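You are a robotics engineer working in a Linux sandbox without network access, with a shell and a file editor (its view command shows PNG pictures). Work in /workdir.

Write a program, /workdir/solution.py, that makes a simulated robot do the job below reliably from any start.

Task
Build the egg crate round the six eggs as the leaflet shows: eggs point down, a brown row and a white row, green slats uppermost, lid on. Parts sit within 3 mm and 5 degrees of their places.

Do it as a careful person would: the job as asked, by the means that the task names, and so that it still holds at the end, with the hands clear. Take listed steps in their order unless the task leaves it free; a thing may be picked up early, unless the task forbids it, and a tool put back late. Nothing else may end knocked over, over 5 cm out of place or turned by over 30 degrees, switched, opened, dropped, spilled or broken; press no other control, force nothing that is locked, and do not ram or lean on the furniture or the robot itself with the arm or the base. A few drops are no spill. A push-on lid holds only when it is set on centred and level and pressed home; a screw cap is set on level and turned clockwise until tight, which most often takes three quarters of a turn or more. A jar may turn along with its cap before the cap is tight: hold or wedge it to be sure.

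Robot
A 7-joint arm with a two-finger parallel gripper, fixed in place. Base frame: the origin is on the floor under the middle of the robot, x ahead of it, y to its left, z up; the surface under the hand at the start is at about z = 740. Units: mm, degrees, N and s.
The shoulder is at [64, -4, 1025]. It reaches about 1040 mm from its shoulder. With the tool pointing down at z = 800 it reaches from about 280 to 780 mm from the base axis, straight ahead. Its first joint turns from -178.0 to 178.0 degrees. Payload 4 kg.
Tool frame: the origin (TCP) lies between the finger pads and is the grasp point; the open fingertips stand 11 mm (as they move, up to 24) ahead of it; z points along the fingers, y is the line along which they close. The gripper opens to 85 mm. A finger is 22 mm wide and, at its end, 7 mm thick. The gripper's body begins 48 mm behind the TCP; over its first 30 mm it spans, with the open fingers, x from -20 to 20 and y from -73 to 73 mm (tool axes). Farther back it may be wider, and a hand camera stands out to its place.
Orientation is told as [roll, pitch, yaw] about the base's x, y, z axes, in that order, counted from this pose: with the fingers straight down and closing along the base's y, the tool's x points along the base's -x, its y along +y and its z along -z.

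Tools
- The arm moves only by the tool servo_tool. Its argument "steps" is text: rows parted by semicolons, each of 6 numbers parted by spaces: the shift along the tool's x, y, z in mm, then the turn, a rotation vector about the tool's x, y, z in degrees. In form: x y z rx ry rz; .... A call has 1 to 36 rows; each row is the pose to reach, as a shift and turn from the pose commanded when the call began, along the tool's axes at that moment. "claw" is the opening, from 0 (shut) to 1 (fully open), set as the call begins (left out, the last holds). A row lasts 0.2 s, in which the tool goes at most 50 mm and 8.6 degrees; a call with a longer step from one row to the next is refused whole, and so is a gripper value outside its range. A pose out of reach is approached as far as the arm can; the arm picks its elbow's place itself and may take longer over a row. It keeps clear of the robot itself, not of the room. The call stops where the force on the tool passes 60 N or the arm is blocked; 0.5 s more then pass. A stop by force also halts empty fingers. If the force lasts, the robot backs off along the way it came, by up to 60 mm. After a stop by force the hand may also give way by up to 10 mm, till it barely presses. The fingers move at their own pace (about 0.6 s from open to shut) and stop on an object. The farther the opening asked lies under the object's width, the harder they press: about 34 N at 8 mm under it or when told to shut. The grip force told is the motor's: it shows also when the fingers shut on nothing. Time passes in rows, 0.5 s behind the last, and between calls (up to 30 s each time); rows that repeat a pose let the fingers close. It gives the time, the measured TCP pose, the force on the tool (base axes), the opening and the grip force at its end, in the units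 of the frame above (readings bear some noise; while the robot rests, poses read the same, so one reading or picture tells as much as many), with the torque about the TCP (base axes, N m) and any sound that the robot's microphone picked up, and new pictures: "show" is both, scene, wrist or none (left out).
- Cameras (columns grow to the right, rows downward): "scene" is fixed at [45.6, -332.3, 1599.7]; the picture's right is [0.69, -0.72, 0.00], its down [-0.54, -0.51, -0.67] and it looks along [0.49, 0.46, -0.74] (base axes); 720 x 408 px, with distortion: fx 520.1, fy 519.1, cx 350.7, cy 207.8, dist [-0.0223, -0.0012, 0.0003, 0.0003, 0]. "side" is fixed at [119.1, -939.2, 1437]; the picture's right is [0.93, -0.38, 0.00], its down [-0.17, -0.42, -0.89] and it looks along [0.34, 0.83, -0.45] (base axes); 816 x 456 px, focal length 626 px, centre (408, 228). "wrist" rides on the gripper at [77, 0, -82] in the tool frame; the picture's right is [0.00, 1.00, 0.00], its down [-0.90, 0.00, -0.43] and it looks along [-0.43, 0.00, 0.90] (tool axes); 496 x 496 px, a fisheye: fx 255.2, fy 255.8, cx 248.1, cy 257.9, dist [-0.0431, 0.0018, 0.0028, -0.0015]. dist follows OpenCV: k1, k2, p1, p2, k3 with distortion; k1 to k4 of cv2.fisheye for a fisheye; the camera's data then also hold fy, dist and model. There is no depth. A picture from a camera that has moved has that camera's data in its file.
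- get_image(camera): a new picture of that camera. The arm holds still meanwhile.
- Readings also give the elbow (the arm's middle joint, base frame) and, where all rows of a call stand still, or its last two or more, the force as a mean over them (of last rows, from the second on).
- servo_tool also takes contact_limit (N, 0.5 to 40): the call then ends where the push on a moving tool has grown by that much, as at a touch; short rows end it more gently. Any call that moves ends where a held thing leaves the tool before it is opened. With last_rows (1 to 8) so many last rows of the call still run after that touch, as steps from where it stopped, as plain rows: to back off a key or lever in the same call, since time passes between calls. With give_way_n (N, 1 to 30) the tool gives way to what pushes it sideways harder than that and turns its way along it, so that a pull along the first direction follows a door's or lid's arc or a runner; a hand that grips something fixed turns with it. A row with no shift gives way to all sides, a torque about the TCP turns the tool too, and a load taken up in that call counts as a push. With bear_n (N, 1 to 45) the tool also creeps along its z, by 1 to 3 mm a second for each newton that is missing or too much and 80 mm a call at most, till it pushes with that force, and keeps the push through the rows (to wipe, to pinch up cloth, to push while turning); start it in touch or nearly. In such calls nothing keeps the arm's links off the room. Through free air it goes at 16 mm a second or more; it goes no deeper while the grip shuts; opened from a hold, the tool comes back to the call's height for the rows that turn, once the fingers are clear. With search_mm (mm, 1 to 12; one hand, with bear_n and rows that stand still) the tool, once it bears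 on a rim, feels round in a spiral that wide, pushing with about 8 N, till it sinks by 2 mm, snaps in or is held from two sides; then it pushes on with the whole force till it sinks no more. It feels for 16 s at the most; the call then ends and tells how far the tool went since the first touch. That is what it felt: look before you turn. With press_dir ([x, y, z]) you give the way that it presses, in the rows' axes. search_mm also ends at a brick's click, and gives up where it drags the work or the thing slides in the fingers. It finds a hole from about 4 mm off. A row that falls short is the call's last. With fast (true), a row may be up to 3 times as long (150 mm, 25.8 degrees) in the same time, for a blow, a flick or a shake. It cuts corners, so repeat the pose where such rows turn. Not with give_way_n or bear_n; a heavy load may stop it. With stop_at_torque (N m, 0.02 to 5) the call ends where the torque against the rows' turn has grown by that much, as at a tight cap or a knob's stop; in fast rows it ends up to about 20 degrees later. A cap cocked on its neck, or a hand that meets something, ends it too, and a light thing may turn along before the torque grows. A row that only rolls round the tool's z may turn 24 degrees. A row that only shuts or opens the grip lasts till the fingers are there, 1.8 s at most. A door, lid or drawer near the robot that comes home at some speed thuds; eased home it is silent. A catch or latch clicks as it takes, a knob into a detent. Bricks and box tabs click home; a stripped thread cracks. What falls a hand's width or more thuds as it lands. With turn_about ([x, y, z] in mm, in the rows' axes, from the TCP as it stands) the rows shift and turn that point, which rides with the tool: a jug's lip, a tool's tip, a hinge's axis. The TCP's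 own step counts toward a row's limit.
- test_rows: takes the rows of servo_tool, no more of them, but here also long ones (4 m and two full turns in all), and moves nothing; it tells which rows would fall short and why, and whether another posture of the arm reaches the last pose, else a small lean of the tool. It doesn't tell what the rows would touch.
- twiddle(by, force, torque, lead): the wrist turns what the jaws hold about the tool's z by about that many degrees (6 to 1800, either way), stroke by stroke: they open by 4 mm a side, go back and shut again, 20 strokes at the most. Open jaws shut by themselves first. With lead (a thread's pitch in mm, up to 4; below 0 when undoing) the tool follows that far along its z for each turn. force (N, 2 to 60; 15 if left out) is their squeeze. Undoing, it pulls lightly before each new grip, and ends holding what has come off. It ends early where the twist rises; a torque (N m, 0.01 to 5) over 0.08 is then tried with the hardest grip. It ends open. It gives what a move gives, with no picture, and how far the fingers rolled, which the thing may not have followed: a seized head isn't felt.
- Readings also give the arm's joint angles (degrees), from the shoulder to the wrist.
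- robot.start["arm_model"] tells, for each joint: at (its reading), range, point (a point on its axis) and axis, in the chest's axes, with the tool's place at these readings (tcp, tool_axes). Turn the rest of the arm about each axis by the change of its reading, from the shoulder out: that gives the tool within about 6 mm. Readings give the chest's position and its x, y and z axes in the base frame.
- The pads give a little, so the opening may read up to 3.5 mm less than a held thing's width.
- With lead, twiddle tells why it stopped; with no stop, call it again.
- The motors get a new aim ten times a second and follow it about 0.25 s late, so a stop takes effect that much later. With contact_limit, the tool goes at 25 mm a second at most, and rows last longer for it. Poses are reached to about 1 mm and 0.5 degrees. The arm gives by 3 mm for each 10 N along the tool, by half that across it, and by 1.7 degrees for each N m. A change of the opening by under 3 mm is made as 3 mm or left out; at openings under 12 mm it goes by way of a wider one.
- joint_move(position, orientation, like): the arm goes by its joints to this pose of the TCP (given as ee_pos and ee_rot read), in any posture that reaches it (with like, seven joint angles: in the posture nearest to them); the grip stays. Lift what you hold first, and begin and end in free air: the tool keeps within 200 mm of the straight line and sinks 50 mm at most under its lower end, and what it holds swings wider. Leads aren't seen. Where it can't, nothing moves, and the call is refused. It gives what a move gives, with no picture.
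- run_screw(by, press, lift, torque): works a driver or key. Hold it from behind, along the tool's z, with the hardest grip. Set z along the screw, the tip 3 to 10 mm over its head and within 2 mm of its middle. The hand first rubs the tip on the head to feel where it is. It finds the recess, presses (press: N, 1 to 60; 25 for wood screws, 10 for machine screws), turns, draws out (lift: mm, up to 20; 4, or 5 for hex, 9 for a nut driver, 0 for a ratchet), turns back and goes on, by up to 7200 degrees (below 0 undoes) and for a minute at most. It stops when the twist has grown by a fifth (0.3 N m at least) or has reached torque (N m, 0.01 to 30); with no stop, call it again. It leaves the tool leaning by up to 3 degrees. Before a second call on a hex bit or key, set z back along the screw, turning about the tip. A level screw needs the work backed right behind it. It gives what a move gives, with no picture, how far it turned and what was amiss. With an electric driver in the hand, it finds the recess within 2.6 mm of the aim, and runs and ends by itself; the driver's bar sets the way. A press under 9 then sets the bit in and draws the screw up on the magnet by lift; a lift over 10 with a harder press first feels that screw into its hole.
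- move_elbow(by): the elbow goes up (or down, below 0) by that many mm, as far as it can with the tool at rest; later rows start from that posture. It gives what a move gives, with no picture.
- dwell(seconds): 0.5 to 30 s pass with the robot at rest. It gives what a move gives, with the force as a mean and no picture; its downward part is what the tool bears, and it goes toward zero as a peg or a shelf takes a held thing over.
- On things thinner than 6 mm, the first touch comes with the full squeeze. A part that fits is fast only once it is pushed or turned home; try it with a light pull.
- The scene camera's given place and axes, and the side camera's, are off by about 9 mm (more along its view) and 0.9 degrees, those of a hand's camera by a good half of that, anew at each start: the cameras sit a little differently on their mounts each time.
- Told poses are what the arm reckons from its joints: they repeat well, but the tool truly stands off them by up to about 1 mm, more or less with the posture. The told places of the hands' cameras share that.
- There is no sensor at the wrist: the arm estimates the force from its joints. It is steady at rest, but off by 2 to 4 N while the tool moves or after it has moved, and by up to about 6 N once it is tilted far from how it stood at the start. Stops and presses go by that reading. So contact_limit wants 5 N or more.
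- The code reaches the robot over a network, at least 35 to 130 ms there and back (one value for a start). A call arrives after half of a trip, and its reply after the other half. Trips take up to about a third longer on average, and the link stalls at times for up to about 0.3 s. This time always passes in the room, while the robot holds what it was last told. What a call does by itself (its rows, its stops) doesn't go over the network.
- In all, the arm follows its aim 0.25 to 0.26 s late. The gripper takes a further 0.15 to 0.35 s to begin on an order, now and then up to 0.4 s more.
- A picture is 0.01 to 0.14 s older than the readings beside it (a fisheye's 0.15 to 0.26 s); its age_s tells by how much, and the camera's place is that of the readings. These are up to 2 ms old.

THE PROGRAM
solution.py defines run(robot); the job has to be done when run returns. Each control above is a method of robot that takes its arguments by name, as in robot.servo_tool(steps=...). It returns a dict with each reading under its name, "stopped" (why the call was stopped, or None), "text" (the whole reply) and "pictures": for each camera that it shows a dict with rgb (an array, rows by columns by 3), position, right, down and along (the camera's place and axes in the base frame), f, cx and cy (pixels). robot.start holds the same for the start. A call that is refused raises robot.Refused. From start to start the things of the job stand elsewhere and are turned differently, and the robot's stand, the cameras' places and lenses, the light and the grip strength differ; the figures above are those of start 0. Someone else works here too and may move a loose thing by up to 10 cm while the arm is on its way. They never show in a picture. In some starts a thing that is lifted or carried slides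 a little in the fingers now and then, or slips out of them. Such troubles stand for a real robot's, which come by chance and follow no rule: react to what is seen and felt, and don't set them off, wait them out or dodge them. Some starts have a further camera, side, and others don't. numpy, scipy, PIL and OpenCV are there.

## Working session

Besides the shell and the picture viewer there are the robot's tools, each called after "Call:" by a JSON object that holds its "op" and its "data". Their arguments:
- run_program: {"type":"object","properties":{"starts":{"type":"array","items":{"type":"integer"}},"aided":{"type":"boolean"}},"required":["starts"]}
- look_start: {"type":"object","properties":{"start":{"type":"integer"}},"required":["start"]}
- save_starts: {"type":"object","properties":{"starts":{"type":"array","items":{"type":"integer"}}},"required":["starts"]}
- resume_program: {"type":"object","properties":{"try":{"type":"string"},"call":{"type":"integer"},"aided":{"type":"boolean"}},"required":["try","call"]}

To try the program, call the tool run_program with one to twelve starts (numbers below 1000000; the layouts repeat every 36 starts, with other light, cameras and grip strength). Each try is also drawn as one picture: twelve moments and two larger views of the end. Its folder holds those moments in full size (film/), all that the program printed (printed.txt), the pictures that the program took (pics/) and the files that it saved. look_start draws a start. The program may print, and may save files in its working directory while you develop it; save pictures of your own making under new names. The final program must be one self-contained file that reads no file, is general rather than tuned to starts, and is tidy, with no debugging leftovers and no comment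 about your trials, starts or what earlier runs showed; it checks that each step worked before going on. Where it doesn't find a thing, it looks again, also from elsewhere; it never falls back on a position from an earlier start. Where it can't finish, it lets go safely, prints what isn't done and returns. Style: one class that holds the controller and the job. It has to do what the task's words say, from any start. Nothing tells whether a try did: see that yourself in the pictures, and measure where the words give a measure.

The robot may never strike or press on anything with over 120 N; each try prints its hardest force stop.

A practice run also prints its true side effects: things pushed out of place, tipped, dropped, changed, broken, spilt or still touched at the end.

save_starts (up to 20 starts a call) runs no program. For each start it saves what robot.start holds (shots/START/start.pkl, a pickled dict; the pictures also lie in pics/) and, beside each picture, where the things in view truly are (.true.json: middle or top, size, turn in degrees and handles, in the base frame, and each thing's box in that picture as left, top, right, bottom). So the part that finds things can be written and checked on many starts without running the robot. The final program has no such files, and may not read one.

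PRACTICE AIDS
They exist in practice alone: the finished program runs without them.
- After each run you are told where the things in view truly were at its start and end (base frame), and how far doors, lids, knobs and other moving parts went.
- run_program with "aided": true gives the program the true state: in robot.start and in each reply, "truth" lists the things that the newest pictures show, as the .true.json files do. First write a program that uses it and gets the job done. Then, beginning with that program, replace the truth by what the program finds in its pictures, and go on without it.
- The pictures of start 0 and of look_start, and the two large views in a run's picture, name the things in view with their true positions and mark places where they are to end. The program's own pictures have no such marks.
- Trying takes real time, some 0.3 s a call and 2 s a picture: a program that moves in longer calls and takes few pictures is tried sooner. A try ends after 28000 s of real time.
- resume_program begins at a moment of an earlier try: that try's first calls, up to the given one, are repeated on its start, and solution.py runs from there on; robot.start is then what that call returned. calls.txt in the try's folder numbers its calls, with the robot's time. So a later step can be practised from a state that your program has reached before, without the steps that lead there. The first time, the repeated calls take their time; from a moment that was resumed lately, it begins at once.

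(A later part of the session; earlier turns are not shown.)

```bash
cd /workdir && cat src/b_models.py
```

```text
# ---------------------------------------------------------------- the kit
# Each thing's origin lies in the middle of its underside, x along its length.

TABLE, TABLE_DEPTH = 740.0, 555.0  # its height, and how far it extends in front of the leaflet at least
GROOVE, FLOOR, LID_SEAT, POST_TOP, PEG_TOP = 6.0, 18.0, 79.5, 79.7, 93.0
CELLS = [(x, y) for y in (-28, 28) for x in (-56, 0, 56)]
PEGS = [(x, y) for x in (-90.5, 90.5) for y in (-62.5, 62.5)]
NESTS = [(x, y) for x in (-76, 0, 76) for y in (-38, 38)]
RACK_FLOOR, RACK_PITCH = 8.0, 44.0
EGG_FOOT, EGG_RADIUS, EGG_MIDDLE, EGG_WAIST, EGG_HEIGHT = 8.0, 21.5, 28.0, 33.0, 56.5
EGG_PIVOT = 19.5  # an egg in a hole tilts about the point this far above its tip
SLAT_HEIGHT, EAR, LID_THICKNESS, HANDLE_TOP = 30.0, 15.0, 8.0, 32.0
ACROSS = turn(z=-90)

FRAME = make_model(mirrored([
    (-98, 98, -70, 70, 0, GROOVE, ANY),
    (-98, 98, 56, 70, GROOVE, FLOOR, LIGHT), (84, 98, -56, 56, GROOVE, FLOOR, LIGHT),
    (-25.7, 25.7, 2.3, 56, GROOVE, FLOOR, LIGHT), (30.3, 84, 2.3, 56, GROOVE, FLOOR, LIGHT),
    (83, 98, 55, 70, FLOOR, POST_TOP, ANY), (78, 83, 63.5, 70, FLOOR, POST_TOP, ANY),
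    (91.5, 98, 50, 55, FLOOR, POST_TOP, ANY), (78, 84.5, 50, 55, FLOOR, POST_TOP, ANY),
    (78, 83, 55, 56.5, FLOOR, POST_TOP, ANY), (87.5, 93.5, 59.5, 65.5, POST_TOP, PEG_TOP, BLANK),
]), [(x, y, FLOOR, 15, LIGHT) for x, y in CELLS])

LID = make_model([(-102, 102, -74, 74, 0, LID_THICKNESS, ANY), (-45, 45, -8, 8, LID_THICKNESS, 27, GREEN),
                  (-42, 42, -5, 5, 27, HANDLE_TOP, BLANK)], [(x, y, LID_THICKNESS, 3.2, LIGHT) for x, y in PEGS])

TRAY = make_model([(-104, 104, -64, 64, 0, FLOOR, ANY)], [(x, y, FLOOR, 15, LIGHT) for x, y in NESTS])

EGG = make_model([(-22, 22, -12, 12, 14, 48, BLANK), (-12, 12, -22, 22, 14, 48, BLANK),
                  (-18, 18, -18, 18, 10, 50, BLANK), (-11, 11, -11, 11, 0, 57, BLANK)],
                 [(0, 0, EGG_WAIST, -EGG_RADIUS, SHELL)])

# The leaflet leans back from its lower edge, which is all that is looked for; steps stand in for the rest.
LEAFLET = make_model([(-217, 217, 0, 1, -1, 0, LIGHT)]
                     + [(-230, 230, y + 0.5, 150, 0, 1.73 * (y + 15), BLANK) for y in range(0, 150, 15)])

LONG_DIVIDER = make_model(mirrored([(-83, 83, -2, 2, 0, 14, LIGHT), (-25.5, 25.5, -2, 2, 14, 28, LIGHT),
                                    (30.5, 83, -2, 2, 14, 28, LIGHT)]), spacing=2)

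CROSS_DIVIDER = make_model(mirrored([(-55, 55, -2, 2, 14, 28, LIGHT), (2.5, 55, -2, 2, 0, 14, LIGHT)]), spacing=2)


def slat_model(length, tone):
    ear = length / 2 - EAR
    return make_model(mirrored([(-ear, ear, -3, 3, 4, 26, tone), (ear, length / 2, -3, 3, 0, SLAT_HEIGHT, tone)]),
                      spacing=2)


def rack_model(length, slots):
    """A rack; its origin lies under the first slot, and the others follow along y."""
    half, end = length / 2, RACK_PITCH * (slots - 1) + 14
    pegs = [(half - 18, half, y - 9.5, y + 9.5, RACK_FLOOR, 20, BLANK) for y in RACK_PITCH * np.arange(slots)]
    return make_model(mirrored([(-half, half, -14, end, 0, RACK_FLOOR, DARK), (half, half + 2, -14, end, 0, 21, BLANK),
                                (half + 2, half + 8.3, -14, end, 0, 20.4, DARK)] + pegs, (0,)))


def rack_slot(number):
    return shift(0, RACK_PITCH * number, RACK_FLOOR)


@lru_cache(None)
def egg_shell():
    """Points all over an egg that stands on its point, and their normals."""
    up, around = (np.ravel(a) for a in np.meshgrid(np.radians(range(-90, 91, 3)), np.radians(range(0, 360, 4))))
    sphere = np.stack([np.cos(up) * np.cos(around), np.cos(up) * np.sin(around), np.sin(up)], -1)
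    axes = np.where(up[:, None] > 0, [EGG_RADIUS, EGG_RADIUS, EGG_HEIGHT - EGG_WAIST], [EGG_RADIUS, EGG_RADIUS, EGG_WAIST])
    return sphere * axes + [0, 0, EGG_WAIST], sphere / axes / norm(sphere / axes)[:, None]


def egg_outline(eye):
    """The outline of an egg, seen from an eye given in the egg's axes."""
    points, normals = egg_shell()
    sight = [0, 0, EGG_WAIST] - eye
    sideways = np.linalg.svd([sight])[2][1:]
    around = np.radians(np.arange(0, 360, 6))
    flat = (points - eye) @ sideways.T / ((points - eye) @ sight)[:, None]
    outermost = (flat @ [np.cos(around), np.sin(around)]).argmax(0)
    points, normals = points[outermost], normals[outermost]
    tangent = np.cross(normals, eye - points)
    low = np.array([(-19, -7, 28), (-7, -19, 28), (-14, -14, 26), (-11, -11, 15), (-6, -6, 5)], float)
    high = np.array([(19, 7, 38), (7, 19, 38), (14, 14, 39), (11, 11, 47), (6, 6, 53)], float)
    return Record(low=low, high=high, points=points, tangent=tangent / norm(tangent)[:, None], out=normals,
                  up=0 * normals, tone=np.full(len(points), SHELL), top=np.ones(len(points), bool))


# ---------------------------------------------------------------- the robot

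DOWN = np.diag([-1.0, 1.0, -1.0, 1.0])
SHOULDER = np.array([60.0, 0.0, 1025.0])
UPPER_ARM, FOREARM, WRIST_TO_TCP = 420.8, 314.3, 309.0
FULL_OPENING = 85.0
FOLDED, REACH = 280.0, 724.0  # the least and the most from the shoulder to the wrist
TRAVEL_HEIGHT, HIGH = 150.0, 220.0  # at the second, a part on end is clear of everything
APPROACH = 25.0


def tip_length(opening):
    """How far the fingertips stand ahead of the TCP."""
    return np.sqrt(57.15 ** 2 - (opening / 2 - 5.2) ** 2) - 33.15


@lru_cache(None)
def hand_model(opening):
    """The fingers, the gripper's body and the camera, in the tool's axes."""
    w, tip = opening / 2, tip_length(opening)
    return make_model(mirrored([
        (-11.5, 11.5, w, w + 8, tip - 40, tip + 0.5, ANY), (-14.5, 14.5, w, w + 15, tip - 50, tip - 9, ANY),
        (-20, 20, 0, w + 30, -50, tip - 42, ANY), (-20, 20, 0, 64 + w / 4, -80, -36, ANY),
        (-40, 40, -45, 45, -160, -80, ANY), (40, 100, -25, 25, -160, -100, ANY)], (1,)), spacing=8)


def stretch(tool):
    """The distance from the shoulder to the wrist, with the tool at this pose."""
    return norm(carry(tool, [0, 0, -WRIST_TO_TCP]) - SHOULDER)


def within_reach(tool):
    """The pose, moved toward the robot or away from it as far as is needed to reach it."""
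    x, y, z = carry(tool, [0, 0, -WRIST_TO_TCP]) - SHOULDER
    radius = np.sqrt(max(np.clip(stretch(tool), FOLDED, REACH) ** 2 - z ** 2, 0))
    return shift(*turn(z=bearing(tool))[:3, 0] * (radius - np.hypot(x, y))) @ tool


def tool_yaw(tool):
    return np.degrees(np.arctan2(-tool[0, 1], tool[1, 1]))


def bearing(tool):
    x, y, _ = carry(tool, [0, 0, -WRIST_TO_TCP]) - SHOULDER
    return np.degrees(np.arctan2(y, x))


def wrist_roll(tool):
    """About where the last joint stands; it cannot pass from one end of this range to the other."""
    return wrap(tool_yaw(tool) - bearing(tool) + 180)


def strain(tool):
    """How near the arm comes to a limit with the tool at this pose and the elbow up; 1 is at the limit."""
    length = stretch(tool)
    if tool[2, 2] > -0.45 or not FOLDED < length < REACH:
        return np.inf
    slope = np.arccos((carry(tool, [0, 0, -WRIST_TO_TCP]) - SHOULDER)[2] / length)
    slope += np.arccos((length ** 2 + FOREARM ** 2 - UPPER_ARM ** 2) / (2 * length * FOREARM))
    wrist = inv(turn(z=bearing(tool)) @ turn(y=np.degrees(slope))) @ tool @ turn(z=180)
    twist, bend, roll = Rotation.from_matrix(wrist[:3, :3]).as_euler('ZYZ', degrees=True)
    return max(abs(length - 510) / 210, abs(twist) / 100, abs(bend - 59) / 49, abs(roll) / 160,
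               abs(wrist_roll(tool)) / 140, abs(roll + wrist_roll(tool)) / 120, (1 + tool[2, 2]) / 0.55)


def grip_pose(along, height, lean, opening):
    """The tool in a thing's axes, with its fingertips at this place; it leans toward the thing's +x."""
    return shift(along, 0, height) @ DOWN @ turn(y=lean) @ shift(z=-tip_length(opening))




# ---------------------------------------------------------------- fallen things


def turned(thing, pose, rotation):
    """The pose of a thing, turned about its middle."""
    middle = shift(z=EGG_MIDDLE if thing.model is EGG else thing.pivot)
    return pose @ middle @ rotation @ inv(middle)


def tilted_about_y(pose):
    """The same pose of an egg, with its y axis level."""
    x, y, z = pose[:3, 2]
    return shift(*pose[:3, 3]) @ turn(z=np.degrees(np.arctan2(y, x))) @ turn(y=np.degrees(np.arctan2(np.hypot(x, y), z)))


def matches(thing, pose, goal):
    """Whether a thing at this pose stands as at the goal, either way round. An egg may lean in its hole."""
    half, most = (0, 55) if thing.model is EGG else (thing.model.high[:, 0].max(), 18)
    ends = np.array([(-half, 0, thing.pivot), (half, 0, thing.pivot)])
    off = min(norm(carry(pose, ends) - carry(goal, order)).max() for order in (ends, ends[::-1]))
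    return off < 4.5 and tilt(pose) < most


def part_grips(part):
    """All grips on a slat or divider, by its faces or by its edges, in its own axes."""
    grips = []
    places = [along for along in (-42, -12, 12, 42) if abs(along) < part.model.high[:, 0].max() - 27]
    for side, facing, lean, along in product(range(0, 360, 90), (0, 180), range(-45, 46, 15), places):
        by_edges = side % 180 > 0
        width = 2 * (part.top - part.pivot) if by_edges else part.width
        depths = (9, 5, part.width / 2) if by_edges else (6, 0, -5)
        corner = 11 * np.sign(lean) * np.cos(np.radians(lean)), 11 * np.sin(np.radians(abs(lean)))
        for (shallow, depth), (tight, room) in product(enumerate(depths), enumerate((18, 9))):
            tool = (shift(along, 0, part.pivot) @ turn(x=side) @ turn(z=facing)
                    @ grip_pose(-corner[0], corner[1] - depth, lean, width))
            grips.append(Record(tool=tool, width=width, opening=width + room, by_edges=by_edges, free=None,
                                drawback=0.15 * shallow + 0.3 * tight + abs(along) / 150))
    return grips


def egg_grips(pose):
    """All grips with level fingers on an egg at this pose, in its own axes. Those square to its axis are best."""
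    grips = []
    shell = egg_shell()[0]
    for yaw, lean in product(range(0, 360, 15), range(-60, 61, 10)):
        axes = inv(pose) @ turn(z=heading(pose @ turn(z=90)) + yaw) @ DOWN @ turn(y=lean)
        axes[:3, 3] = 0
        across = shell @ axes[:3, 1]
        middle, width = (shell[across.argmax()] + shell[across.argmin()]) / 2, np.ptp(across)
        for (shallow, depth), (tight, room) in product(enumerate((10, 4)), enumerate((16, 8))):
            tool = shift(*middle) @ axes @ shift(z=depth - tip_length(width))
            grips.append(Record(tool=tool, width=width, opening=width + room, by_edges=False, free=None,
                                drawback=0.15 * shallow + 0.3 * tight + (width - 2 * EGG_RADIUS) / 10))
    return grips
```

```bash
cd /workdir && sed -n 1,420p src/c_job.py
```

```text
# ---------------------------------------------------------------- the job

# How far each of x, y, z, roll, pitch and yaw may be expected to be off in a fit.
STANDING, IN_SLOT, SET_IN = (4, 4, 0.5, 0.1, 0.1, 2), (0.5, 0.7, 0.1, 0.1, 0.1, 0.4), (1, 1, 3, 0.3, 1.5, 0.5)
IN_HAND, SLID = (1, 0.5, 0.3, 0.2, 0.2, 0.3), (3, 0.5, 3, 0.3, 2, 0.5)
LEANING, ON_TABLE = (0.01, 0.01, 0.5, 10, 10, 0.01), (1, 1, 0.1, 0.1, 0.1, 0.5)
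UNCALIBRATED, FALLEN, FALLEN_EGG = (8, 8, 15, 1.5, 1.5, 3), (6, 6, 6, 12, 6, 4), (6, 6, 6, 20, 20, 0.01)
FLAT, AS_FOUND, FIXED = (3, 0.01, 3, 0.01, 3, 0.01), (0.7, 0.7, 0.7, 0.03, 0.03, 0.03), (0.01,) * 6
# How far off, in pixels, edges are looked for in each round of a fit.
WIDE, NARROW = (6, 4, 3, 2, 1.5, 1, 1), (3, 2, 1.5, 1, 1)
GREEN_ENOUGH = 0.0
LINEAR = 2.2  # the gamma that turns a picture into linear light, where blur does not shift an edge


class EggCrate:
    """The controller and the job. A step that has not worked raises RuntimeError."""

    def __init__(self, robot):
        self.robot = robot
        self.reply = robot.start
        self.aim = self.tool()
        self.told_mount = inv(self.aim) @ self.told_camera(robot.start['pictures']['wrist'])
        self.mount = self.told_mount
        self.table = TABLE
        self.views = []
        self.things = []
        self.failed = []  # tool poses of grips on fallen things that have not worked
        self.held, self.held_width, self.held_views = None, 0, []
        self.leaflet = self.add('leaflet', LEAFLET)
        self.frame = self.add('frame', FRAME, signed=True, yaw=-90, swing=90)
        self.lid = self.add('lid', LID, yaw=-135, swing=90, width=16, place=shift(z=LID_SEAT))
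        self.tray = self.add('egg tray', TRAY, signed=True, yaw=0, swing=90)
        self.eggs = [self.add('egg', EGG, self.tray, shift(x, y, EGG_FOOT), width=2 * EGG_RADIUS, pivot=EGG_PIVOT)
                     for x, y in NESTS]
        self.long_rack, long_slats = self.add_rack('long', 165, [shift(y=60), shift(y=-60)])
        self.short_rack, short_slats = self.add_rack('short', 109, [shift(x) @ ACROSS for x in (-88, 88)])
        self.slats = long_slats[:2] + short_slats[:2] + long_slats[2:] + short_slats[2:]
        self.dividers = [self.add('long divider', LONG_DIVIDER, self.long_rack, rack_slot(4), width=4, top=28, pivot=14,
                                  rim=FLOOR, place=shift(z=GROOVE), along=0, steepest=25, gap=0, notched=True)]
        self.dividers += [self.add('cross divider', CROSS_DIVIDER, self.short_rack, rack_slot(slot), width=4, top=28,
                                   pivot=14, rim=GROOVE + 14, place=shift(x, 0, GROOVE) @ ACROSS, along=22, steepest=15,
                                   gap=0, notched=True) for slot, x in ((4, -28), (5, 28))]

    # ------------------------------------------------------------ what is where

    def add(self, name, model, parent=None, pose=None, signed=False, pivot=0, notched=False, **facts):
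        """A thing; its pose counts from the hand if it is held, else from its parent or from the world."""
        self.things.append(Record(name=name, model=model, parent=parent, pose=pose, home=(parent, pose), signed=signed,
                                  pivot=pivot, notched=notched, fallen=False, done=False, **facts))
        return self.things[-1]

    def add_rack(self, size, length, sides):
        """A rack and its four slats. Plain ones are let go with a gap under them, so that the fingers miss the eggs."""
        long = size == 'long'
        rack = self.add(f'{size} rack', rack_model(length, 5 if long else 6), signed=True, yaw=-90, swing=60)
        layers = ('plain', LIGHT, FLOOR, 23 if long else 9), ('green', GREEN, FLOOR + SLAT_HEIGHT, 0)
        return rack, [self.add(f'{size} {colour} slat', slat_model(length, tone), rack, rack_slot(slot), width=6, top=26,
                               pivot=SLAT_HEIGHT / 2, rim=POST_TOP, place=shift(z=height) @ side, along=0,
                               steepest=40 if long else 15, gap=gap)
                      for slot, ((colour, tone, height, gap), side) in enumerate(product(layers, sides))]

    def where(self, thing, tool=None):
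        """A thing's pose in the world, or None if it has not been found."""
        if thing is self.held:
            return (self.tool() if tool is None else tool) @ thing.pose
        if thing.parent is None or thing.parent.pose is None:
            return None if thing.parent else thing.pose
        return thing.parent.pose @ thing.pose

    def put(self, thing, pose, tool=None):
        """Notes where a thing is in the world."""
        thing.pose = thing.pose @ inv(self.where(thing, tool)) @ pose

    def members(self, thing):
        """The thing and, for a rack or the tray, all that still stands in it."""
        return [thing] + [t for t in self.things if t.parent is thing and thing is not self.frame]

    def shape(self, thing, eye=None):
        """The model of a thing and its members; given an eye, with the eggs' outlines as seen from there."""
        members = [(t.model, np.eye(4) if t is thing else t.pose) for t in self.members(thing)]
        return joined([(egg_outline(carry(inv(pose), eye)) if model is EGG and eye is not None else model, pose)
                       for model, pose in members])

    def others(self, thing, tool=None):
        """All else that has been found, as (model, pose)."""
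        own = [id(t) for t in self.members(thing)]
        others = [(t.model, self.where(t, tool)) for t in self.things if id(t) not in own]
        return [solid for solid in others if solid[1] is not None]

    def level(self, pose, height=0.0):
        """The pose, set level at this height over the table."""
        return shift(pose[0, 3], pose[1, 3], self.table + height) @ turn(z=heading(pose))

    # ------------------------------------------------------------ moving

    def tool(self):
        """The measured pose of the tool."""
        pose = shift(*self.reply['ee_pos'])
        pose[:3, :3] = Rotation.from_euler('xyz', self.reply['ee_rot'], degrees=True).as_matrix()
        return pose @ DOWN

    def send(self, poses, **options):
        """Runs through the poses, one row each. Returns whether it stopped at a touch."""
        while poses:
            rows = []
            for pose in poses[:36]:
                rows.append(np.round(step_between(self.aim, pose), 1))
                if norm(rows[-1][3:]) > 150:
                    break
            poses = poses[len(rows):]
            steps = '; '.join(' '.join(f'{value:.1f}' for value in row) for row in rows)
            try:
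                self.reply = self.robot.servo_tool(steps=steps, **options)
            except self.robot.Refused as refusal:
                raise RuntimeError(f'a move was refused: {refusal}') from refusal
            short = 'out of reach' in self.reply['text']
            self.aim = self.tool() if self.reply['stopped'] or short else self.aim @ step_pose(rows[-1])
            dbg_call(self)
            if self.held and self.reply['grip_width'] < self.held_width - 2.5:
                self.held.pose, self.held.fallen, self.held = self.where(self.held), True, None
                raise RuntimeError('it has slipped out of the fingers')
            if self.reply['stopped']:
                if 'as much as was asked' in self.reply['stopped']:
                    return True
                raise RuntimeError(f'the arm {self.reply["stopped"]}')
            if short:
                dbg('LATE short', self.reply['text'][:700].replace('\n', ' | '))
                raise RuntimeError('the arm fell short')
        return False

    def move(self, *goals, pace=45.0, **options):
        """Goes through the goals in free air, along straight lines, easing in and out."""
        if stretch(goals[-1]) > REACH + 4:
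            raise RuntimeError('the place is out of reach')
        poses = [self.aim]
        for goal in goals:
            start = poses[-1]
            swing = wrist_roll(goal) + bearing(goal) - wrist_roll(start) - bearing(start)
            facing = shift(*-start[:3, 3]) @ start
            tilt = step_between(turn(z=swing) @ facing, goal)[3:]
            way = goal[:3, 3] - start[:3, 3]
            count = int(np.ceil(np.pi / 2 * max(norm(way) / pace, np.hypot(swing, norm(tilt)) / 7.5, 0.1)))
            poses += [shift(*start[:3, 3] + s * way) @ turn(z=s * swing) @ facing @ turn(*s * tilt)
                      for s in (1 - np.cos(np.pi * np.arange(1, count + 1) / count)) / 2]
        poses = [pose if FOLDED < stretch(pose) < REACH + 4 else within_reach(pose) for pose in poses]
        rows = [row for a, b in zip(poses, poses[1:]) for row in rows_between(a, b, 48, 8.2)]
        self.send(rows + rows[-1:], **options)
        if norm(step_between(self.aim, self.tool())) > 2.5:
            dbg('LATE', step_between(self.aim, self.tool()), self.reply['text'][:600].replace('\n', ' | '))
            self.send([self.aim] * 8)
        miss = step_between(self.aim, self.tool())
        dbg('move', self.aim[:3, 3], round(tool_yaw(self.aim)), 'err', miss, 'st %.0f' % stretch(self.aim), 't', self.reply['time_s'])
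        if norm(miss) > 4:
            raise RuntimeError('the arm is held back')
        self.aim = self.aim @ step_pose(0.15 * miss)

    def travel(self, goal, **options):
        """Goes up, across above everything, and down to the goal."""
        if norm(step_between(self.aim, goal)) < 20:
            return self.move(goal, **options)
        height = self.table + TRAVEL_HEIGHT
        lifted = [within_reach(shift(z=height - pose[2, 3]) @ pose) for pose in (self.aim, goal) if pose[2, 3] < height - 3]
        self.move(*lifted, goal, **options)

    def aloft(self, pose):
        """The tool upright and high over a pose."""
        return within_reach(shift(*pose[:2, 3], self.table + HIGH) @ turn(z=tool_yaw(pose)) @ DOWN)

    def rise(self):
        if self.aim[2, 3] < self.table + HIGH - 45:
            self.withdraw()
        self.move(self.aloft(self.aim))

    def swoop(self, goal, **options):
        """Like travel, for a hand that leans far or holds a part on end."""
        self.rise()
        self.move(self.aloft(goal), within_reach(shift(z=40) @ goal), goal, **options)

    def unwind(self):
        """Takes the arm into its working posture, with the elbow up and the hand high over the table."""
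        with suppress(RuntimeError):
            self.rise()
        for x in (520, 450, 380):
            try:
                self.reply = self.robot.joint_move(position=[x, 80, self.table + 290], orientation=[0, 10, 180],
                                                   like=[10, 20, 0, 85, 0, 65, -10])
            except self.robot.Refused as refusal:
                dbg('TROUBLE unwind', refusal)
                continue
            self.aim = self.tool()
            dbg('unwound', self.reply['joint angles'])
            return

    def withdraw(self, height=45):
        self.move(within_reach(shift(z=height) @ self.tool()), pace=15)

    def creep(self, goal, row=2.5, **options):
        """Goes straight to the goal in short rows. Returns whether it stopped at a touch."""
        return self.send(rows_between(self.aim, goal, row, 3) + [goal], **options)

    def grip(self, opening):
        """Sets the fingers; returns their width."""
        self.send([self.aim], claw=opening / FULL_OPENING)
        return self.reply['grip_width']

    def seize(self, thing, pick, width, slack=1.5):
        """Comes down to the pick pose and shuts the fingers on a thing of this width, gently on an egg."""
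        self.creep(pick, contact_limit=10)
        found = self.grip(width - 5 if thing.model is EGG else 0)
        dbg('gripped', thing.name, found, self.reply['grasp_force'], step_between(pick, self.tool()))
        if not width - 3.5 < found < width + slack or self.reply['grasp_force'] < 2:
            self.grip(width + 12)
            thing.fallen = True
            raise RuntimeError('the fingers missed it')
        # The fingers have drawn the thing into their middle plane.
        miss = step_between(pick, self.tool()) * [1, 0, 1, 0, 1, 0]
        thing.pose, thing.parent, thing.fallen = inv(pick @ step_pose(miss)) @ self.where(thing), None, False
        self.held, self.held_width, self.held_views = thing, found, []

    def release(self, opening):
        self.held.pose, self.held = self.where(self.held), None
        self.grip(opening)

    # ------------------------------------------------------------ seeing

    @staticmethod
    def told_camera(picture):
        pose = shift(*picture['position'])
        axes = np.array([picture['right'], picture['down'], picture['along']], float).T
        pose[:3, :3] = Rotation.from_matrix(axes).as_matrix()
        return pose

    def look(self, gamma=1.0):
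        """A picture from the hand camera, with the tool's pose."""
        reply = self.robot.get_image(camera='wrist')
        picture = reply['pictures']['wrist']
        tool = self.told_camera(picture) @ inv(self.told_mount)
        tool[:3, 3] = self.reply['ee_pos']
        image = (255 * (picture['rgb'] / 255) ** gamma).astype(np.float32)
        view = Record(image=cv2.GaussianBlur(image, (0, 0), 0.6), tool=tool, mask=np.ones(image.shape[:2], np.uint8),
                      hand=hand_model(round(self.reply['grip_width'])), dist=np.array(picture['dist']),
                      focal=np.array([picture['f'], picture['fy']]), centre=np.array([picture['cx'], picture['cy']]))
        dbg_view(self, view, reply)
        return view

    def viewpoint(self, target, distance, yaw, lean):
        """The tool pose from which the camera looks at a point from this far."""
        tool = turn(z=yaw) @ DOWN @ turn(y=lean)
        return shift(*(target - carry(tool @ self.mount, [0, 0, distance]))) @ tool

    def look_at(self, point, distance, nearer=0.0, aside=0.0):
        """Takes a picture of a point from above, leaning toward the robot as far as reach demands."""
        yaw = bearing(shift(*point))
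        target = point + carry(turn(z=yaw), [-0.25 * distance - nearer, aside, 0])
        poses = [self.viewpoint(target, distance, yaw - 180, lean) for lean in range(20, 60, 5)]
        self.travel(within_reach(next((pose for pose in poses if stretch(pose) < REACH - 20), poses[-1])))
        return self.look()

    def watch(self, thing, distance):
        return self.look_at(carry(self.where(thing), self.shape(thing).points).mean(0), distance)

    def measure(self, thing, views, looseness, guess=None, spreads=NARROW, tone=ANY):
        """Fits a thing to views; returns its pose and how well it fits. Nothing is noted."""
        start = self.where(thing, views[0].tool) if guess is None else guess
        pivot = shift(*inv(thing.pose)[:3, 3]) if thing is self.held else shift(z=thing.pivot)
        shots = []
        for view in views:
            camera = inv(view.tool @ self.mount)
            model = self.shape(thing, inv(camera @ start)[:3, 3])
            solids = [(view.hand, view.tool)] + self.others(thing, view.tool)
            model = model if thing.signed or tone is None else toned(model, tone)
            shots.append((view, model, camera, [(m, camera @ p) for m, p in solids]))

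        def moved(numbers):
            return start @ pivot @ step_pose(numbers) @ inv(pivot)

        result = fit(lambda x: [(view, model, camera @ moved(x), solids) for view, model, camera, solids in shots],
                     looseness, spreads)
        dbg_fit(self, thing, shots, moved(result.numbers), result)
        return Record(pose=moved(result.numbers), change=result.numbers, share=result.share, count=result.count)

    def sweep(self, thing, views, guess, span, swing, cell):
        """Searches round a guess for a thing, leaving out where the frame, the racks and the tray stand."""
        taken = [(bulk(self.shape(t)), t.pose) for t in self.things
                 if t.signed and t is not thing and t.pose is not None]
        shots = [(v, v.tool @ self.mount, [(v.hand, v.tool)] + taken) for v in views]
        return search(shots, [self.shape(thing)], guess, span, swing, cell)[0].pose

    def refit(self, thing, view, looseness=STANDING, spreads=NARROW):
        """Finds a thing that stands by itself in a view. Returns how far off it was, or None."""
        found = self.measure(thing, [view], looseness, spreads=spreads)
        if found.share < 0.55:
            guess = self.sweep(thing, [view], self.level(thing.pose), 130, 35, 2.0)
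            other = self.measure(thing, [view], looseness, guess, WIDE)
            if other.count > 40 and (other.share > found.share + 0.08 or found.count < 40):
                found = other
        if found.share < 0.37 or found.count < 40:
            return None
        off = norm(carry(found.pose, thing.model.points) - carry(thing.pose, thing.model.points)).max()
        thing.pose = found.pose if thing.fallen else self.level(found.pose, found.pose[2, 3] - self.table)
        if off > 8: dbg('MOVED', thing.name, off, thing.pose[:3, 3], self.reply['time_s'])
        return off

    def overview(self, x):
        ys = sorted((560, 230, -100), key=lambda y: abs(y - self.aim[1, 3] - 300 * np.sign(self.aim[1, 3] - 230)))
        views = []
        for y in ys:
            self.travel(within_reach(shift(x, y, self.table + 257) @ turn(z=-180) @ DOWN @ turn(y=20)))
            views.append(self.look())
        return views

    def find(self, thing, looseness=STANDING):
        """Searches the whole table for a thing and makes sure of it from close by."""
        for x in (None, 560, 400):
            if x:
                self.views = self.overview(x)
            thing.pose = self.sweep(thing, self.views, shift(620, 280, self.table) @ turn(z=thing.yaw), 560, thing.swing, 4.0)
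            view = self.watch(thing, 270)
            guesses = [shift(z=z) @ thing.pose for z in {-looseness[2], 0, looseness[2]}]
            found = max((self.measure(thing, [view], looseness, guess, WIDE) for guess in guesses), key=lambda f: f.share)
            thing.pose = found.pose
            if self.refit(thing, view, looseness, WIDE) is not None:
                return
        thing.pose = None
        raise RuntimeError(f'the {thing.name} is not to be seen')

    def locate(self, thing):
        """Looks at a thing where it was, and searches for it if it is not there."""
        if thing.pose is None or self.refit(thing, self.watch(thing, 300)) is None:
            self.find(thing)

    def hover(self, thing, pose, **options):
        """Goes to pose(), which depends on where a thing is, and follows the thing if it has been moved.

        Returns the picture from there.
        """
        for _ in range(5):
            self.travel(pose(), **options)
            view = self.look()
            off = self.refit(thing, view)
            if off is not None and off < 5:
                return view
            if off is None or off > 15:
                self.locate(thing)
        raise RuntimeError(f'the {thing.name} cannot be made out')

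    def calibrate(self):
        """Finds where the camera really sits on the hand, from the frame as seen from several sides."""
        frame = self.frame
        corners = np.array([(x, y, z) for x, y in PEGS for z in (FLOOR, 50)])
        self.mount = self.mount @ shift(z=frame.pose[2, 3] - self.table)
        frame.pose = self.level(frame.pose)
        sights = []
        for yaw, lean in (-180, 25), (-180, 0), (-100, 30), (-90, 0), (-15, 0), (-15, -20):
            self.travel(within_reach(self.viewpoint(carry(frame.pose, [0, 0, FLOOR]), 230, yaw, lean)))
            view = self.look()
            found = self.measure(frame, [view], UNCALIBRATED, self.sweep(frame, [view], frame.pose, 130, 35, 2.0), WIDE)
            if found.share > 0.55:
                frame.pose = self.level(found.pose)
                sights.append((view.tool, inv(view.tool @ self.mount) @ found.pose))

        def misses(x):
            stand = frame.pose @ shift(*x[6:9]) @ turn(z=x[9])
            return np.ravel([carry(tool @ self.mount @ step_pose(x[:6]) @ seen, corners) - carry(stand, corners)
                             for tool, seen in sights])

        result = least_squares(misses, np.zeros(10)) if len(sights) >= 5 else None
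        if result: dbg('calib', result.x, 'rms', np.sqrt((result.fun.reshape(len(sights), -1) ** 2).mean(1)))
        if result is None or result.fun.std() > 0.45:
            raise RuntimeError('the pictures of the frame do not agree')
        self.mount = self.mount @ step_pose(result.x[:6])
        frame.pose = frame.pose @ shift(*result.x[6:9]) @ turn(z=result.x[9])
        self.table = frame.pose[2, 3]

    def survey(self):
        self.grip(0)
        self.unwind()
        self.views = self.overview(476)
        self.find(self.frame, UNCALIBRATED)
        self.calibrate()
        for thing in (self.tray, self.long_rack, self.short_rack, self.lid):
            self.find(thing)
        self.leaflet.pose = self.sweep(self.leaflet, self.views, shift(810, 260, self.table) @ ACROSS, 200, 12, 2.0)
        self.sort_eggs()

    def sort_eggs(self):
        """Gives the three brownest eggs the near row and the others the far one."""
        for distance in (300, 350, 400, 270):
            view = self.watch(self.tray, distance)
            if self.refit(self.tray, view) is None:
                self.find(self.tray)
                continue
            camera = view.tool @ self.mount
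            spots = np.array([carry(self.where(egg), [(x, y, EGG_WAIST + 10) for x in (-6, 0, 6) for y in (-6, 0, 6)])
                              for egg in self.eggs])
            if hidden(spots.reshape(-1, 3), camera[:3, 3], [(view.hand, view.tool)]).any():
                continue
            colours = np.median(sample(view.image, project(view, carry(inv(camera), spots))), 1)
            blue = colours[:, 2] / colours[:, 0]
            order = np.argsort(blue)
            dbg('eggs', blue)
            if np.diff(blue[order]).argmax() == 2:
                self.eggs = [self.eggs[i] for i in order]
                for egg, cell, colour, name in zip(self.eggs, CELLS, colours[order], ['brown'] * 3 + ['white'] * 3):
                    egg.name, egg.colour, egg.place = f'{name} egg', colour, shift(*cell, EGG_FOOT)
                return
        raise RuntimeError('brown and white eggs cannot be told apart')

    # ------------------------------------------------------------ bringing things within reach

    def slide(self, thing, grip, opening, way):
        """Pinches a thing that is too far to work at, and slides it over the table."""
        dbg('SLIDE', thing.name, way)
        self.hover(thing, lambda: shift(z=45) @ thing.pose @ grip, claw=opening / FULL_OPENING)
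        self.creep(thing.pose @ grip, contact_limit=10)
        try:
            self.grip(0)
            self.move(shift(*way) @ self.aim, pace=10)
        finally:
            self.grip(opening)
```

```bash
cd /workdir && sed -n 420,830p src/c_job.py
```

```text
            self.grip(opening)
        thing.pose = shift(*way) @ thing.pose
        self.withdraw()

    def draw_frame_near(self):
        """Slides the frame toward the robot by a post, if the arm would not reach over its far side."""
        far = self.frame.pose @ shift(0, 60, 100) @ grip_pose(0, 15, 15, 6)
        if stretch(far) > REACH - 5:
            way = turn(z=bearing(far))[:2, 0] * (REACH - 15 - stretch(far))
            self.slide(self.frame, shift(88, -60) @ grip_pose(0, POST_TOP - 14, 0, 20), 34, way)

    def draw_rack_near(self, rack):
        """Slides a rack a little toward the robot by the nearest part in it."""
        first = min(self.members(rack)[1:], key=lambda part: part.pose[1, 3])
        grip = self.choose_grip(first)
        if grip is None:
            raise RuntimeError(f'the {rack.name} is out of reach')
        self.slide(rack, inv(rack.pose) @ self.pick_pose(first, *grip), 18, -38 * rack.pose[:2, 1])

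    def draw_lid_near(self):
        """Slides the lid under a fingertip to the table's near side and along it, until its handle is within reach."""
        lid = self.lid
        x, y = lid.pose[:2, 3]
        path = [(u - x, 10) for u in np.arange(x - 20, 365, -10)]
        turning = path[-1] if path else (0, 0)
        path += [(turning[0], v) for v in range(0, -200, -10)]
        goal = next((way for way in path if self.choose_lid_grip(shift(*way) @ lid.pose, 15)), path[-1])
        yaw = bearing(lid.pose) + 180 - heading(lid.pose)
        inside = 1 / np.abs(turn(z=yaw)[:2, 0] / [87, 59]).max()
        touches = [turn(z=yaw) @ grip_pose(inside, LID_THICKNESS + 11 * np.sin(np.radians(lean)), lean, 0)
                   for lean in range(15, 65, 5)]
        touch = next((t for t in touches if stretch(shift(z=45) @ lid.pose @ t) < REACH - 10), touches[-1])
        dbg('SLIDE lid', goal, lid.pose[:3, 3], heading(lid.pose), np.degrees(np.arccos(-touch[2, 2])))
        self.hover(lid, lambda: shift(z=45) @ lid.pose @ touch, claw=0)
        pressed = shift(z=-5) @ lid.pose @ touch
        self.creep(pressed)
        dbg('  pressed', step_between(pressed, self.tool()), self.reply['ft_force'])
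        if goal[1] < 10:
            self.creep(shift(*turning) @ pressed, row=10)
        self.creep(shift(*goal) @ pressed, row=10)
        dbg('  dragged', step_between(self.aim, self.tool()), self.reply['ft_force'])
        lid.pose = shift(*goal) @ lid.pose
        self.withdraw()
        self.locate(lid)

    # ------------------------------------------------------------ setting things in

    def tool_at(self, place, height):
        """The tool pose that holds the held thing this high over its place in the frame."""
        return self.frame.pose @ shift(z=height) @ place @ inv(self.held.pose)

    def height_over(self, place):
        return (self.where(self.held) - self.frame.pose @ place)[2, 3]

    def wiggle(self, centre, radius):
        """Slides the held thing round a spiral and back to its middle, so that it finds its way in."""
        angles = np.radians(36 * np.arange(1, 26))
        radii = radius * np.minimum(0.4 + angles / (3 * np.pi), 1)
        self.send([shift(r * np.cos(a), r * np.sin(a)) @ centre for r, a in zip(radii, angles)] + [centre] * 2)

    def work_in(self, place, rim):
        """Lowers the held thing past a rim in short steps, wiggling it wherever it bears on something."""
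        height, end, radii = rim + 1.5, rim - 7, [1.0, 1.6, 2.4, 3.2]
        self.move(self.tool_at(place, height))
        while True:
            goal = max(height - 4, end)
            self.creep(self.tool_at(place, goal))
            height = self.height_over(place)
            dbg('work', round(goal, 1), 'at', step_between(self.frame.pose @ shift(z=goal) @ place, self.where(self.held)), 'F', self.reply['ft_force'], self.reply['torque'])
            if height - goal > 1.2:
                if not radii:
                    raise RuntimeError('it does not go in')
                self.wiggle(self.tool_at(place, height - 2), radii.pop(0))
                height = self.height_over(place)
                dbg('wiggled', height)
            elif goal == end:
                return

    def feel_height(self, place, rim):
        """Rests the held slat on the posts, beside its slots. That levels it and tells how far it has slid down."""
        beside = place @ shift(y=6.5)
        self.move(self.tool_at(beside, self.height_over(place)))
        self.creep(self.tool_at(beside, rim - 2.5), contact_limit=10)
        dbg('FELT', self.held.name, self.height_over(place) - rim, self.reply['ft_force'])
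        self.put(self.held, shift(z=rim - self.height_over(place)) @ self.where(self.held))
        self.withdraw(8)

    def thread_in(self, place, rim):
        """Dips one end of the held slat into its slot, draws it home lengthwise, and brings the other end down.

        The end that passes the rim feels for its slot from side to side, while the other end keeps still.
        """
        length = 2 * self.held.model.high[:, 0].max()

        def pose(along, first, second):
            side, height = np.add(first, second) / 2
            swing, slope = np.degrees(np.subtract(second, first) / length)
            return self.tool_at(place @ shift(along, side, height) @ turn(y=-slope, z=swing), rim)

        rows = np.arange(37)
        feel = np.c_[np.minimum(2.5, rows[::-1] / 3) * np.sin(np.radians(45 * rows)), np.linspace(2.5, -4.5, 37)]
        self.move(pose(1.5, feel[0], (0, 6)))
        self.send([pose(1.5, end, (0, 6)) for end in feel] + [pose(-0.6, feel[-1], end) for end in feel])

    def lower(self, place, height, slack=4):
        """Lowers the held thing to this height over its place, or till it stands."""
        for _ in range(3):
            self.creep(self.tool_at(place, height), contact_limit=12)
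            dbg('down', step_between(self.frame.pose @ place, self.where(self.held)), self.reply['ft_force'])
            if self.height_over(place) < max(height, 0) + slack:
                return
            dbg('CAUGHT', self.held.name, self.height_over(place))
            self.wiggle(self.tool_at(place, self.height_over(place) - 1), 0.8)
        raise RuntimeError('it does not go down')

    def check_grip(self, view):
        """Measures how the held thing sits in the fingers. Of a slat or divider, later views tell where it ends."""
        thing = self.held
        self.held_views.append(view)
        if thing.model is EGG or thing is self.lid or len(self.held_views) == 1:
            looseness, spreads = (SLID, WIDE) if thing is self.lid else (IN_HAND, NARROW)
            found = self.measure(thing, [view], looseness, spreads=spreads)
            if found.share < 0.15:
                raise RuntimeError('it does not sit in the fingers as it should')
            self.put(thing, found.pose, view.tool)
        else:
            offset = end_offset(self.held_views, thing, inv(self.mount) @ thing.pose)
            dbg('END', thing.name, offset)
            thing.pose = thing.pose @ shift(offset)

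    def sight(self, place, height):
        """Holds the thing over its place and measures both in one picture."""
        self.check_grip(self.hover(self.frame, lambda: self.tool_at(place, height)))

    def peer(self, thing, point, gamma=1.0):
        """Rises clear of the frame or the tray and takes a picture with the camera straight over one of its points."""
        high = shift(z=self.table + 125 - self.aim[2, 3]) @ self.aim
        way = carry(thing.pose, point) - (high @ self.mount)[:3, 3]
        self.move(within_reach(high), within_reach(shift(*way[:2]) @ high), pace=25)
        view = self.look(gamma)
        if self.refit(thing, view) is None:
            raise RuntimeError(f'the {thing.name} is not where it stood')
        return view

    def leave(self, opening):
        """Lets go of the thing at its place. It counts as fallen until it has been seen there."""
        thing = self.held
        self.release(opening)
        thing.parent, thing.pose, thing.fallen = self.frame, thing.place, True

    def tick_off(self, thing):
        thing.parent, thing.pose, thing.fallen, thing.done = self.frame, thing.place, False, True

    def put_back(self):
        """Sets the held thing on a free spot of the table, or in its nest; upright, if the grip allows it."""
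        thing = self.held
        upright, _, lying = self.rests(thing)
        goals = [min(goals, key=lambda goal: strain(goal @ inv(thing.pose))) for goals in (upright, upright + lying)]
        stands = strain(goals[0] @ inv(thing.pose)) < 1
        self.put_down(goals[0] if stands else goals[1], self.held_width + 10)
        if stands:
            thing.parent, thing.pose = thing.home if thing.model is EGG else (None, self.level(thing.pose))
            thing.fallen = False

    # ------------------------------------------------------------ dividers and slats

    def pick_pose(self, part, lean, roll, along):
        """The tool pose for gripping a part that stands, tipped sideways by roll."""
        tipped = self.where(part) @ shift(z=4) @ turn(x=roll) @ shift(z=-4)
        return tipped @ grip_pose(along, part.top - 11, lean, part.width)

    def choose_grip(self, part):
        """The mildest lean, roll and place along the part with which the arm reaches it."""
        rolls = (0, 4, 8) if part.parent else (0,)
        grips = [(lean, roll, part.along) for roll in rolls for lean in range(15, part.steepest + 1, 5)]
        grips += [(lean, roll, part.model.high[:, 0].max() - 35) for roll in rolls for lean in range(15, 46, 5)]
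        return next((grip for grip in grips if stretch(shift(z=45) @ self.pick_pose(part, *grip)) < REACH - 1), None)

    def take(self, part):
        """Takes a part that stands in its rack or on the table. Returns whether the grip is fit for setting it in."""
        rack = part.parent
        if not rack and heading(part.pose) > 0:
            part.pose = part.pose @ turn(z=180)
        if rack and self.choose_grip(part) is None:
            self.draw_rack_near(rack)
        if self.choose_grip(part) is None:
            raise RuntimeError('it is out of reach')
        lean, roll, along = grip = self.choose_grip(part)
        dbg('GRIP', part.name, grip)

        def above():
            return shift(z=40) @ self.pick_pose(part, *grip)

        if rack:
            found = self.measure(part, [self.hover(rack, above, claw=18 / FULL_OPENING)], IN_SLOT)
        else:
            self.travel(above(), claw=18 / FULL_OPENING)
            found = self.measure(part, [self.look()], ON_TABLE, tone=None)
        if found.share > 0.4:
            self.put(part, found.pose)
        elif rack:
            part.fallen = True
            raise RuntimeError('it is not where it stood')
        pick = self.pick_pose(part, *grip)
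        self.put(part, pick @ inv(grip_pose(along, part.top - 11, lean, part.width)))
        up = self.where(part)[:3, 2]
        self.move(shift(*15 * up) @ pick)
        self.seize(part, pick, part.width)
        self.move(shift(*14 * up) @ pick, shift(*14 * up) @ shift(z=31) @ pick, pace=15)
        self.check_grip(self.look())
        return along == part.along

    def check_part(self, part):
        """Makes sure, in a picture from the side, that a part sits at its place."""
        part.fallen = True
        inward = 1 if inv(part.place)[1, 3] > 0 else -1
        view = self.peer(self.frame, carry(part.place, [-20, 70 * inward, 0]))
        found = self.measure(part, [view], SET_IN, self.frame.pose @ part.place, WIDE)
        dbg('LEFT', part.name, found.change, found.share, found.count); dbg_truth(self, view)
        if found.share < 0.35 or norm(found.change[:2]) > 2.8 or found.change[2] > 4:
            raise RuntimeError('it does not sit at its place')
        self.tick_off(part)

    def set_part(self, part):
        if part.parent is self.frame:
            return self.check_part(part)
        if not self.take(part):
            self.put_back()
            self.take(part)
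        place = part.place
        rim = part.rim - place[2, 3]
        self.sight(place, 100 - place[2, 3])
        if part.rim == POST_TOP:
            self.feel_height(place, rim)
        self.sight(place, rim + 8)
        (self.thread_in if part.rim == POST_TOP else self.work_in)(place, rim)
        self.lower(place, part.gap or -2, 2.5 if part.gap else 4)
        self.leave(12)
        self.check_part(part)

    # ------------------------------------------------------------ eggs

    def egg_grip(self, egg):
        """The grip, and the egg's pose at its place, for fingers that close along a diagonal of the cell.

        The hand leans no more than reach demands, and never toward a post.
        """
        x, y = egg.place[:2, 3]
        places = [shift(x, y, EGG_FOOT) @ turn(z=facing) for facing in (-135, -45, 45, 135)]
        places = [p for p in places if x == 0 or (p[0, 0] * x < 0 and p[1, 0] * y < 0)]
        for lean in range(0, 31, 6):
            slant = np.sin(np.radians(lean))
            grip = shift(z=EGG_WAIST) @ DOWN @ turn(y=lean) @ shift(z=6 - 11 * slant - tip_length(egg.width))
            place = min(places, key=lambda p: stretch(self.frame.pose @ p @ grip))
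            if max(stretch(shift(z=65) @ self.facing_robot(egg) @ grip),
                   stretch(shift(z=95) @ self.frame.pose @ place @ grip)) < REACH - 3:
                dbg('GRIP', egg.name, lean, heading(place))
                return grip, place
        raise RuntimeError('it is out of reach')

    def facing_robot(self, egg):
        pose = shift(*self.where(egg)[:3, 3])
        return pose @ turn(z=bearing(pose) + 180)

    def take_egg(self, egg):
        """Grips an egg gently by its waist and lifts it out of its nest."""
        if tilt(egg.pose) > 3:
            self.right_egg(egg)
        grip, egg.place = self.egg_grip(egg)
        view = self.hover(self.tray, lambda: shift(z=45) @ self.facing_robot(egg) @ grip, claw=58 / FULL_OPENING)
        found = self.measure(egg, [view], (2, 2, 0.2, 0.01, 0.01, 0.01))
        if found.share < 0.35:
            egg.fallen = True
            raise RuntimeError('it is not in its nest')
        self.put(egg, found.pose)
        self.put(egg, self.facing_robot(egg))
        pick = self.where(egg) @ grip
        self.move(shift(z=20) @ pick)
        self.seize(egg, pick, egg.width)
        self.move(shift(z=65) @ pick, pace=15)
        self.check_grip(self.look())

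    def check_egg(self, egg):
        """Measures an egg in its cell or nest from straight above. Returns how far it leans."""
        seat = egg.place if egg.parent is self.frame else egg.home[1]
        egg.fallen = True
        rise = 6.5 * np.sin(np.radians(tilt(egg.pose))) ** 2
        egg.pose = shift(*carry(seat, [0, 0, EGG_PIVOT + rise]) - carry(egg.pose, [0, 0, EGG_PIVOT])) @ egg.pose
        view = self.peer(egg.parent, seat[:3, 3], LINEAR)
        found = self.measure(egg, [view], LEANING)
        if found.share < 0.5 or norm(found.change[3:]) > 6:
            wide = self.measure(egg, [view], LEANING, spreads=WIDE)
            found = max(found, self.measure(egg, [view], LEANING, wide.pose), key=lambda f: f.share)
        dbg('LEFT', egg.name, np.r_[found.change[:3], step_between(egg.parent.pose @ seat, found.pose)[3:]], '|%.1f|' % tilt(found.pose), found.share, found.count); dbg_truth(self, view)
        if found.share < 0.35:
            raise RuntimeError('it does not sit in its hole')
        self.put(egg, found.pose)
        egg.fallen = False
        return tilt(found.pose)

    def roll_egg(self, egg, rotation):
        """Rolls an egg in its hole by a rotation vector, under the tips of the shut fingers."""
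        grip, place = self.egg_grip(egg)
        touch = (self.frame.pose @ place if egg.parent is self.frame else self.facing_robot(egg)) @ grip
        start = self.where(egg)
        shell = carry(start, egg_shell()[0])
        top = shell[(shell @ touch[:3, 2]).argmin()]
        touch[:3, 3] = top - tip_length(0) * touch[:3, 2]
        pivot = shift(*carry(start, [0, 0, EGG_PIVOT]))
        roll = pivot @ turn(*rotation) @ inv(pivot)
        way = shift(*carry(roll, top) - top)
        self.travel(shift(z=35) @ touch, claw=0)
        self.move(touch @ shift(z=-5))
        self.creep(touch @ shift(z=2.5), row=1.5)
        # How far the arm gives tells how hard it presses.
        give = step_between(self.tool(), self.aim)[2]
        self.creep(self.aim @ shift(z=min(2 - give, 1.5)))
        a = self.tool()
        dbg('  on top', step_between(touch, a), self.reply['ft_force'], give)
        self.creep(way @ self.aim, row=1)
        dbg('  rolled', way[:3, 3], (self.tool() - a)[:3, 3], self.reply['ft_force'])
        self.creep(way @ touch @ shift(z=-5), row=1.5)
        self.put(egg, roll @ start)

    def right_egg(self, egg):
        """Rolls an egg upright if it leans. Returns whether it did lean."""
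        for strokes in range(9):
            lean = self.check_egg(egg)
            if lean < 1.7 + 0.2 * strokes:
                return strokes > 0
            axis = np.cross(self.where(egg)[:3, 2], [0, 0, 1])
            dbg('ROLL', egg.name, lean)
            self.roll_egg(egg, min(lean, 15) * axis / norm(axis))
        raise RuntimeError('it does not stay upright')

    def set_egg(self, egg):
        """Presses an egg lightly into its cell, unless it is there, and rights it. Returns whether it leant."""
        egg.done = False
        if egg.parent is not self.frame:
            self.take_egg(egg)
            self.sight(egg.place, 95)
            self.sight(egg.place, 35)
            self.move(self.tool_at(egg.place, 12))
            self.lower(egg.place, -2.5, slack=8)
            self.leave(egg.width + 7)
        leant = self.right_egg(egg)
        egg.done = True
        return leant

    # ------------------------------------------------------------ the lid

    def lid_grip(self, lean, skew, along):
        return shift(along) @ turn(z=skew) @ grip_pose(0, 10 + 11 * np.sin(np.radians(lean)), lean, self.lid.width)

    def choose_lid_grip(self, pose, margin=5):
        """The mildest lean, skew and place along the handle with which the arm reaches a lid at this pose."""
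        grips = sorted(product(range(15, 36, 5), range(-25, 26, 5), (0, 10)), key=lambda grip: np.abs(grip).sum())
        return next((grip for grip in grips if stretch(shift(z=50) @ pose @ self.lid_grip(*grip)) < REACH - margin), None)

    def take_lid(self):
        """Lifts the lid by its handle; fingers that come askew turn it as they shut."""
        lid = self.lid
        lid.pose = min(lid.pose, lid.pose @ turn(z=180), key=lambda pose: stretch(pose @ self.lid_grip(30, 0, 0)))
        if self.choose_lid_grip(lid.pose) is None:
            self.draw_lid_near()
        if self.choose_lid_grip(lid.pose) is None:
            raise RuntimeError('it is still out of reach')
        lean, skew, along = self.choose_lid_grip(lid.pose)
        dbg('GRIP lid', lean, skew, along)
        grip = self.lid_grip(lean, skew, along)
        self.hover(lid, lambda: shift(z=50) @ lid.pose @ grip, claw=50 / FULL_OPENING)
        pick = lid.pose @ grip
        self.move(shift(z=28) @ pick)
        lid.pose = pick @ inv(self.lid_grip(lean, 0, along))
        self.seize(lid, pick, lid.width)
        self.move(shift(z=50) @ pick, pace=15)
        self.check_grip(self.look())

    def set_lid(self, lid):
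        if lid.parent is self.frame:
            return self.press_lid()
        self.take_lid()
        self.sight(lid.place @ shift(x=130), 45)
        self.move(self.tool_at(lid.place, 32))
        self.check_grip(self.look())
        self.work_in(lid.place, PEG_TOP - LID_SEAT)
        self.lower(lid.place, -2, slack=8)
        self.leave(lid.width + 14)
        self.withdraw(30)
        self.press_lid()

    def press_lid(self):
        """Presses on the handle with the shut fingers; their height tells whether the lid is home."""
        lid = self.lid
        top = self.frame.pose @ lid.place @ grip_pose(0, HANDLE_TOP, 0, 0)
        lid.fallen = True
        self.travel(shift(z=30) @ top, claw=0)
        self.move(shift(z=15) @ top)
        self.creep(shift(z=-12) @ top)
        proud = (self.tool() - top)[2, 3]
        dbg('pressed', step_between(top, self.tool()), self.reply['ft_force'])
        self.withdraw(60)
        view = self.watch(self.frame, 330)
        found = self.measure(lid, [view], SET_IN, self.frame.pose @ lid.place, WIDE)
        dbg('LEFT', lid.name, found.change, found.share, found.count); dbg_truth(self, view)
        if abs(proud) > 3 or found.share < 0.5:
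            raise RuntimeError('it does not sit at its place')
        self.tick_off(lid)
```

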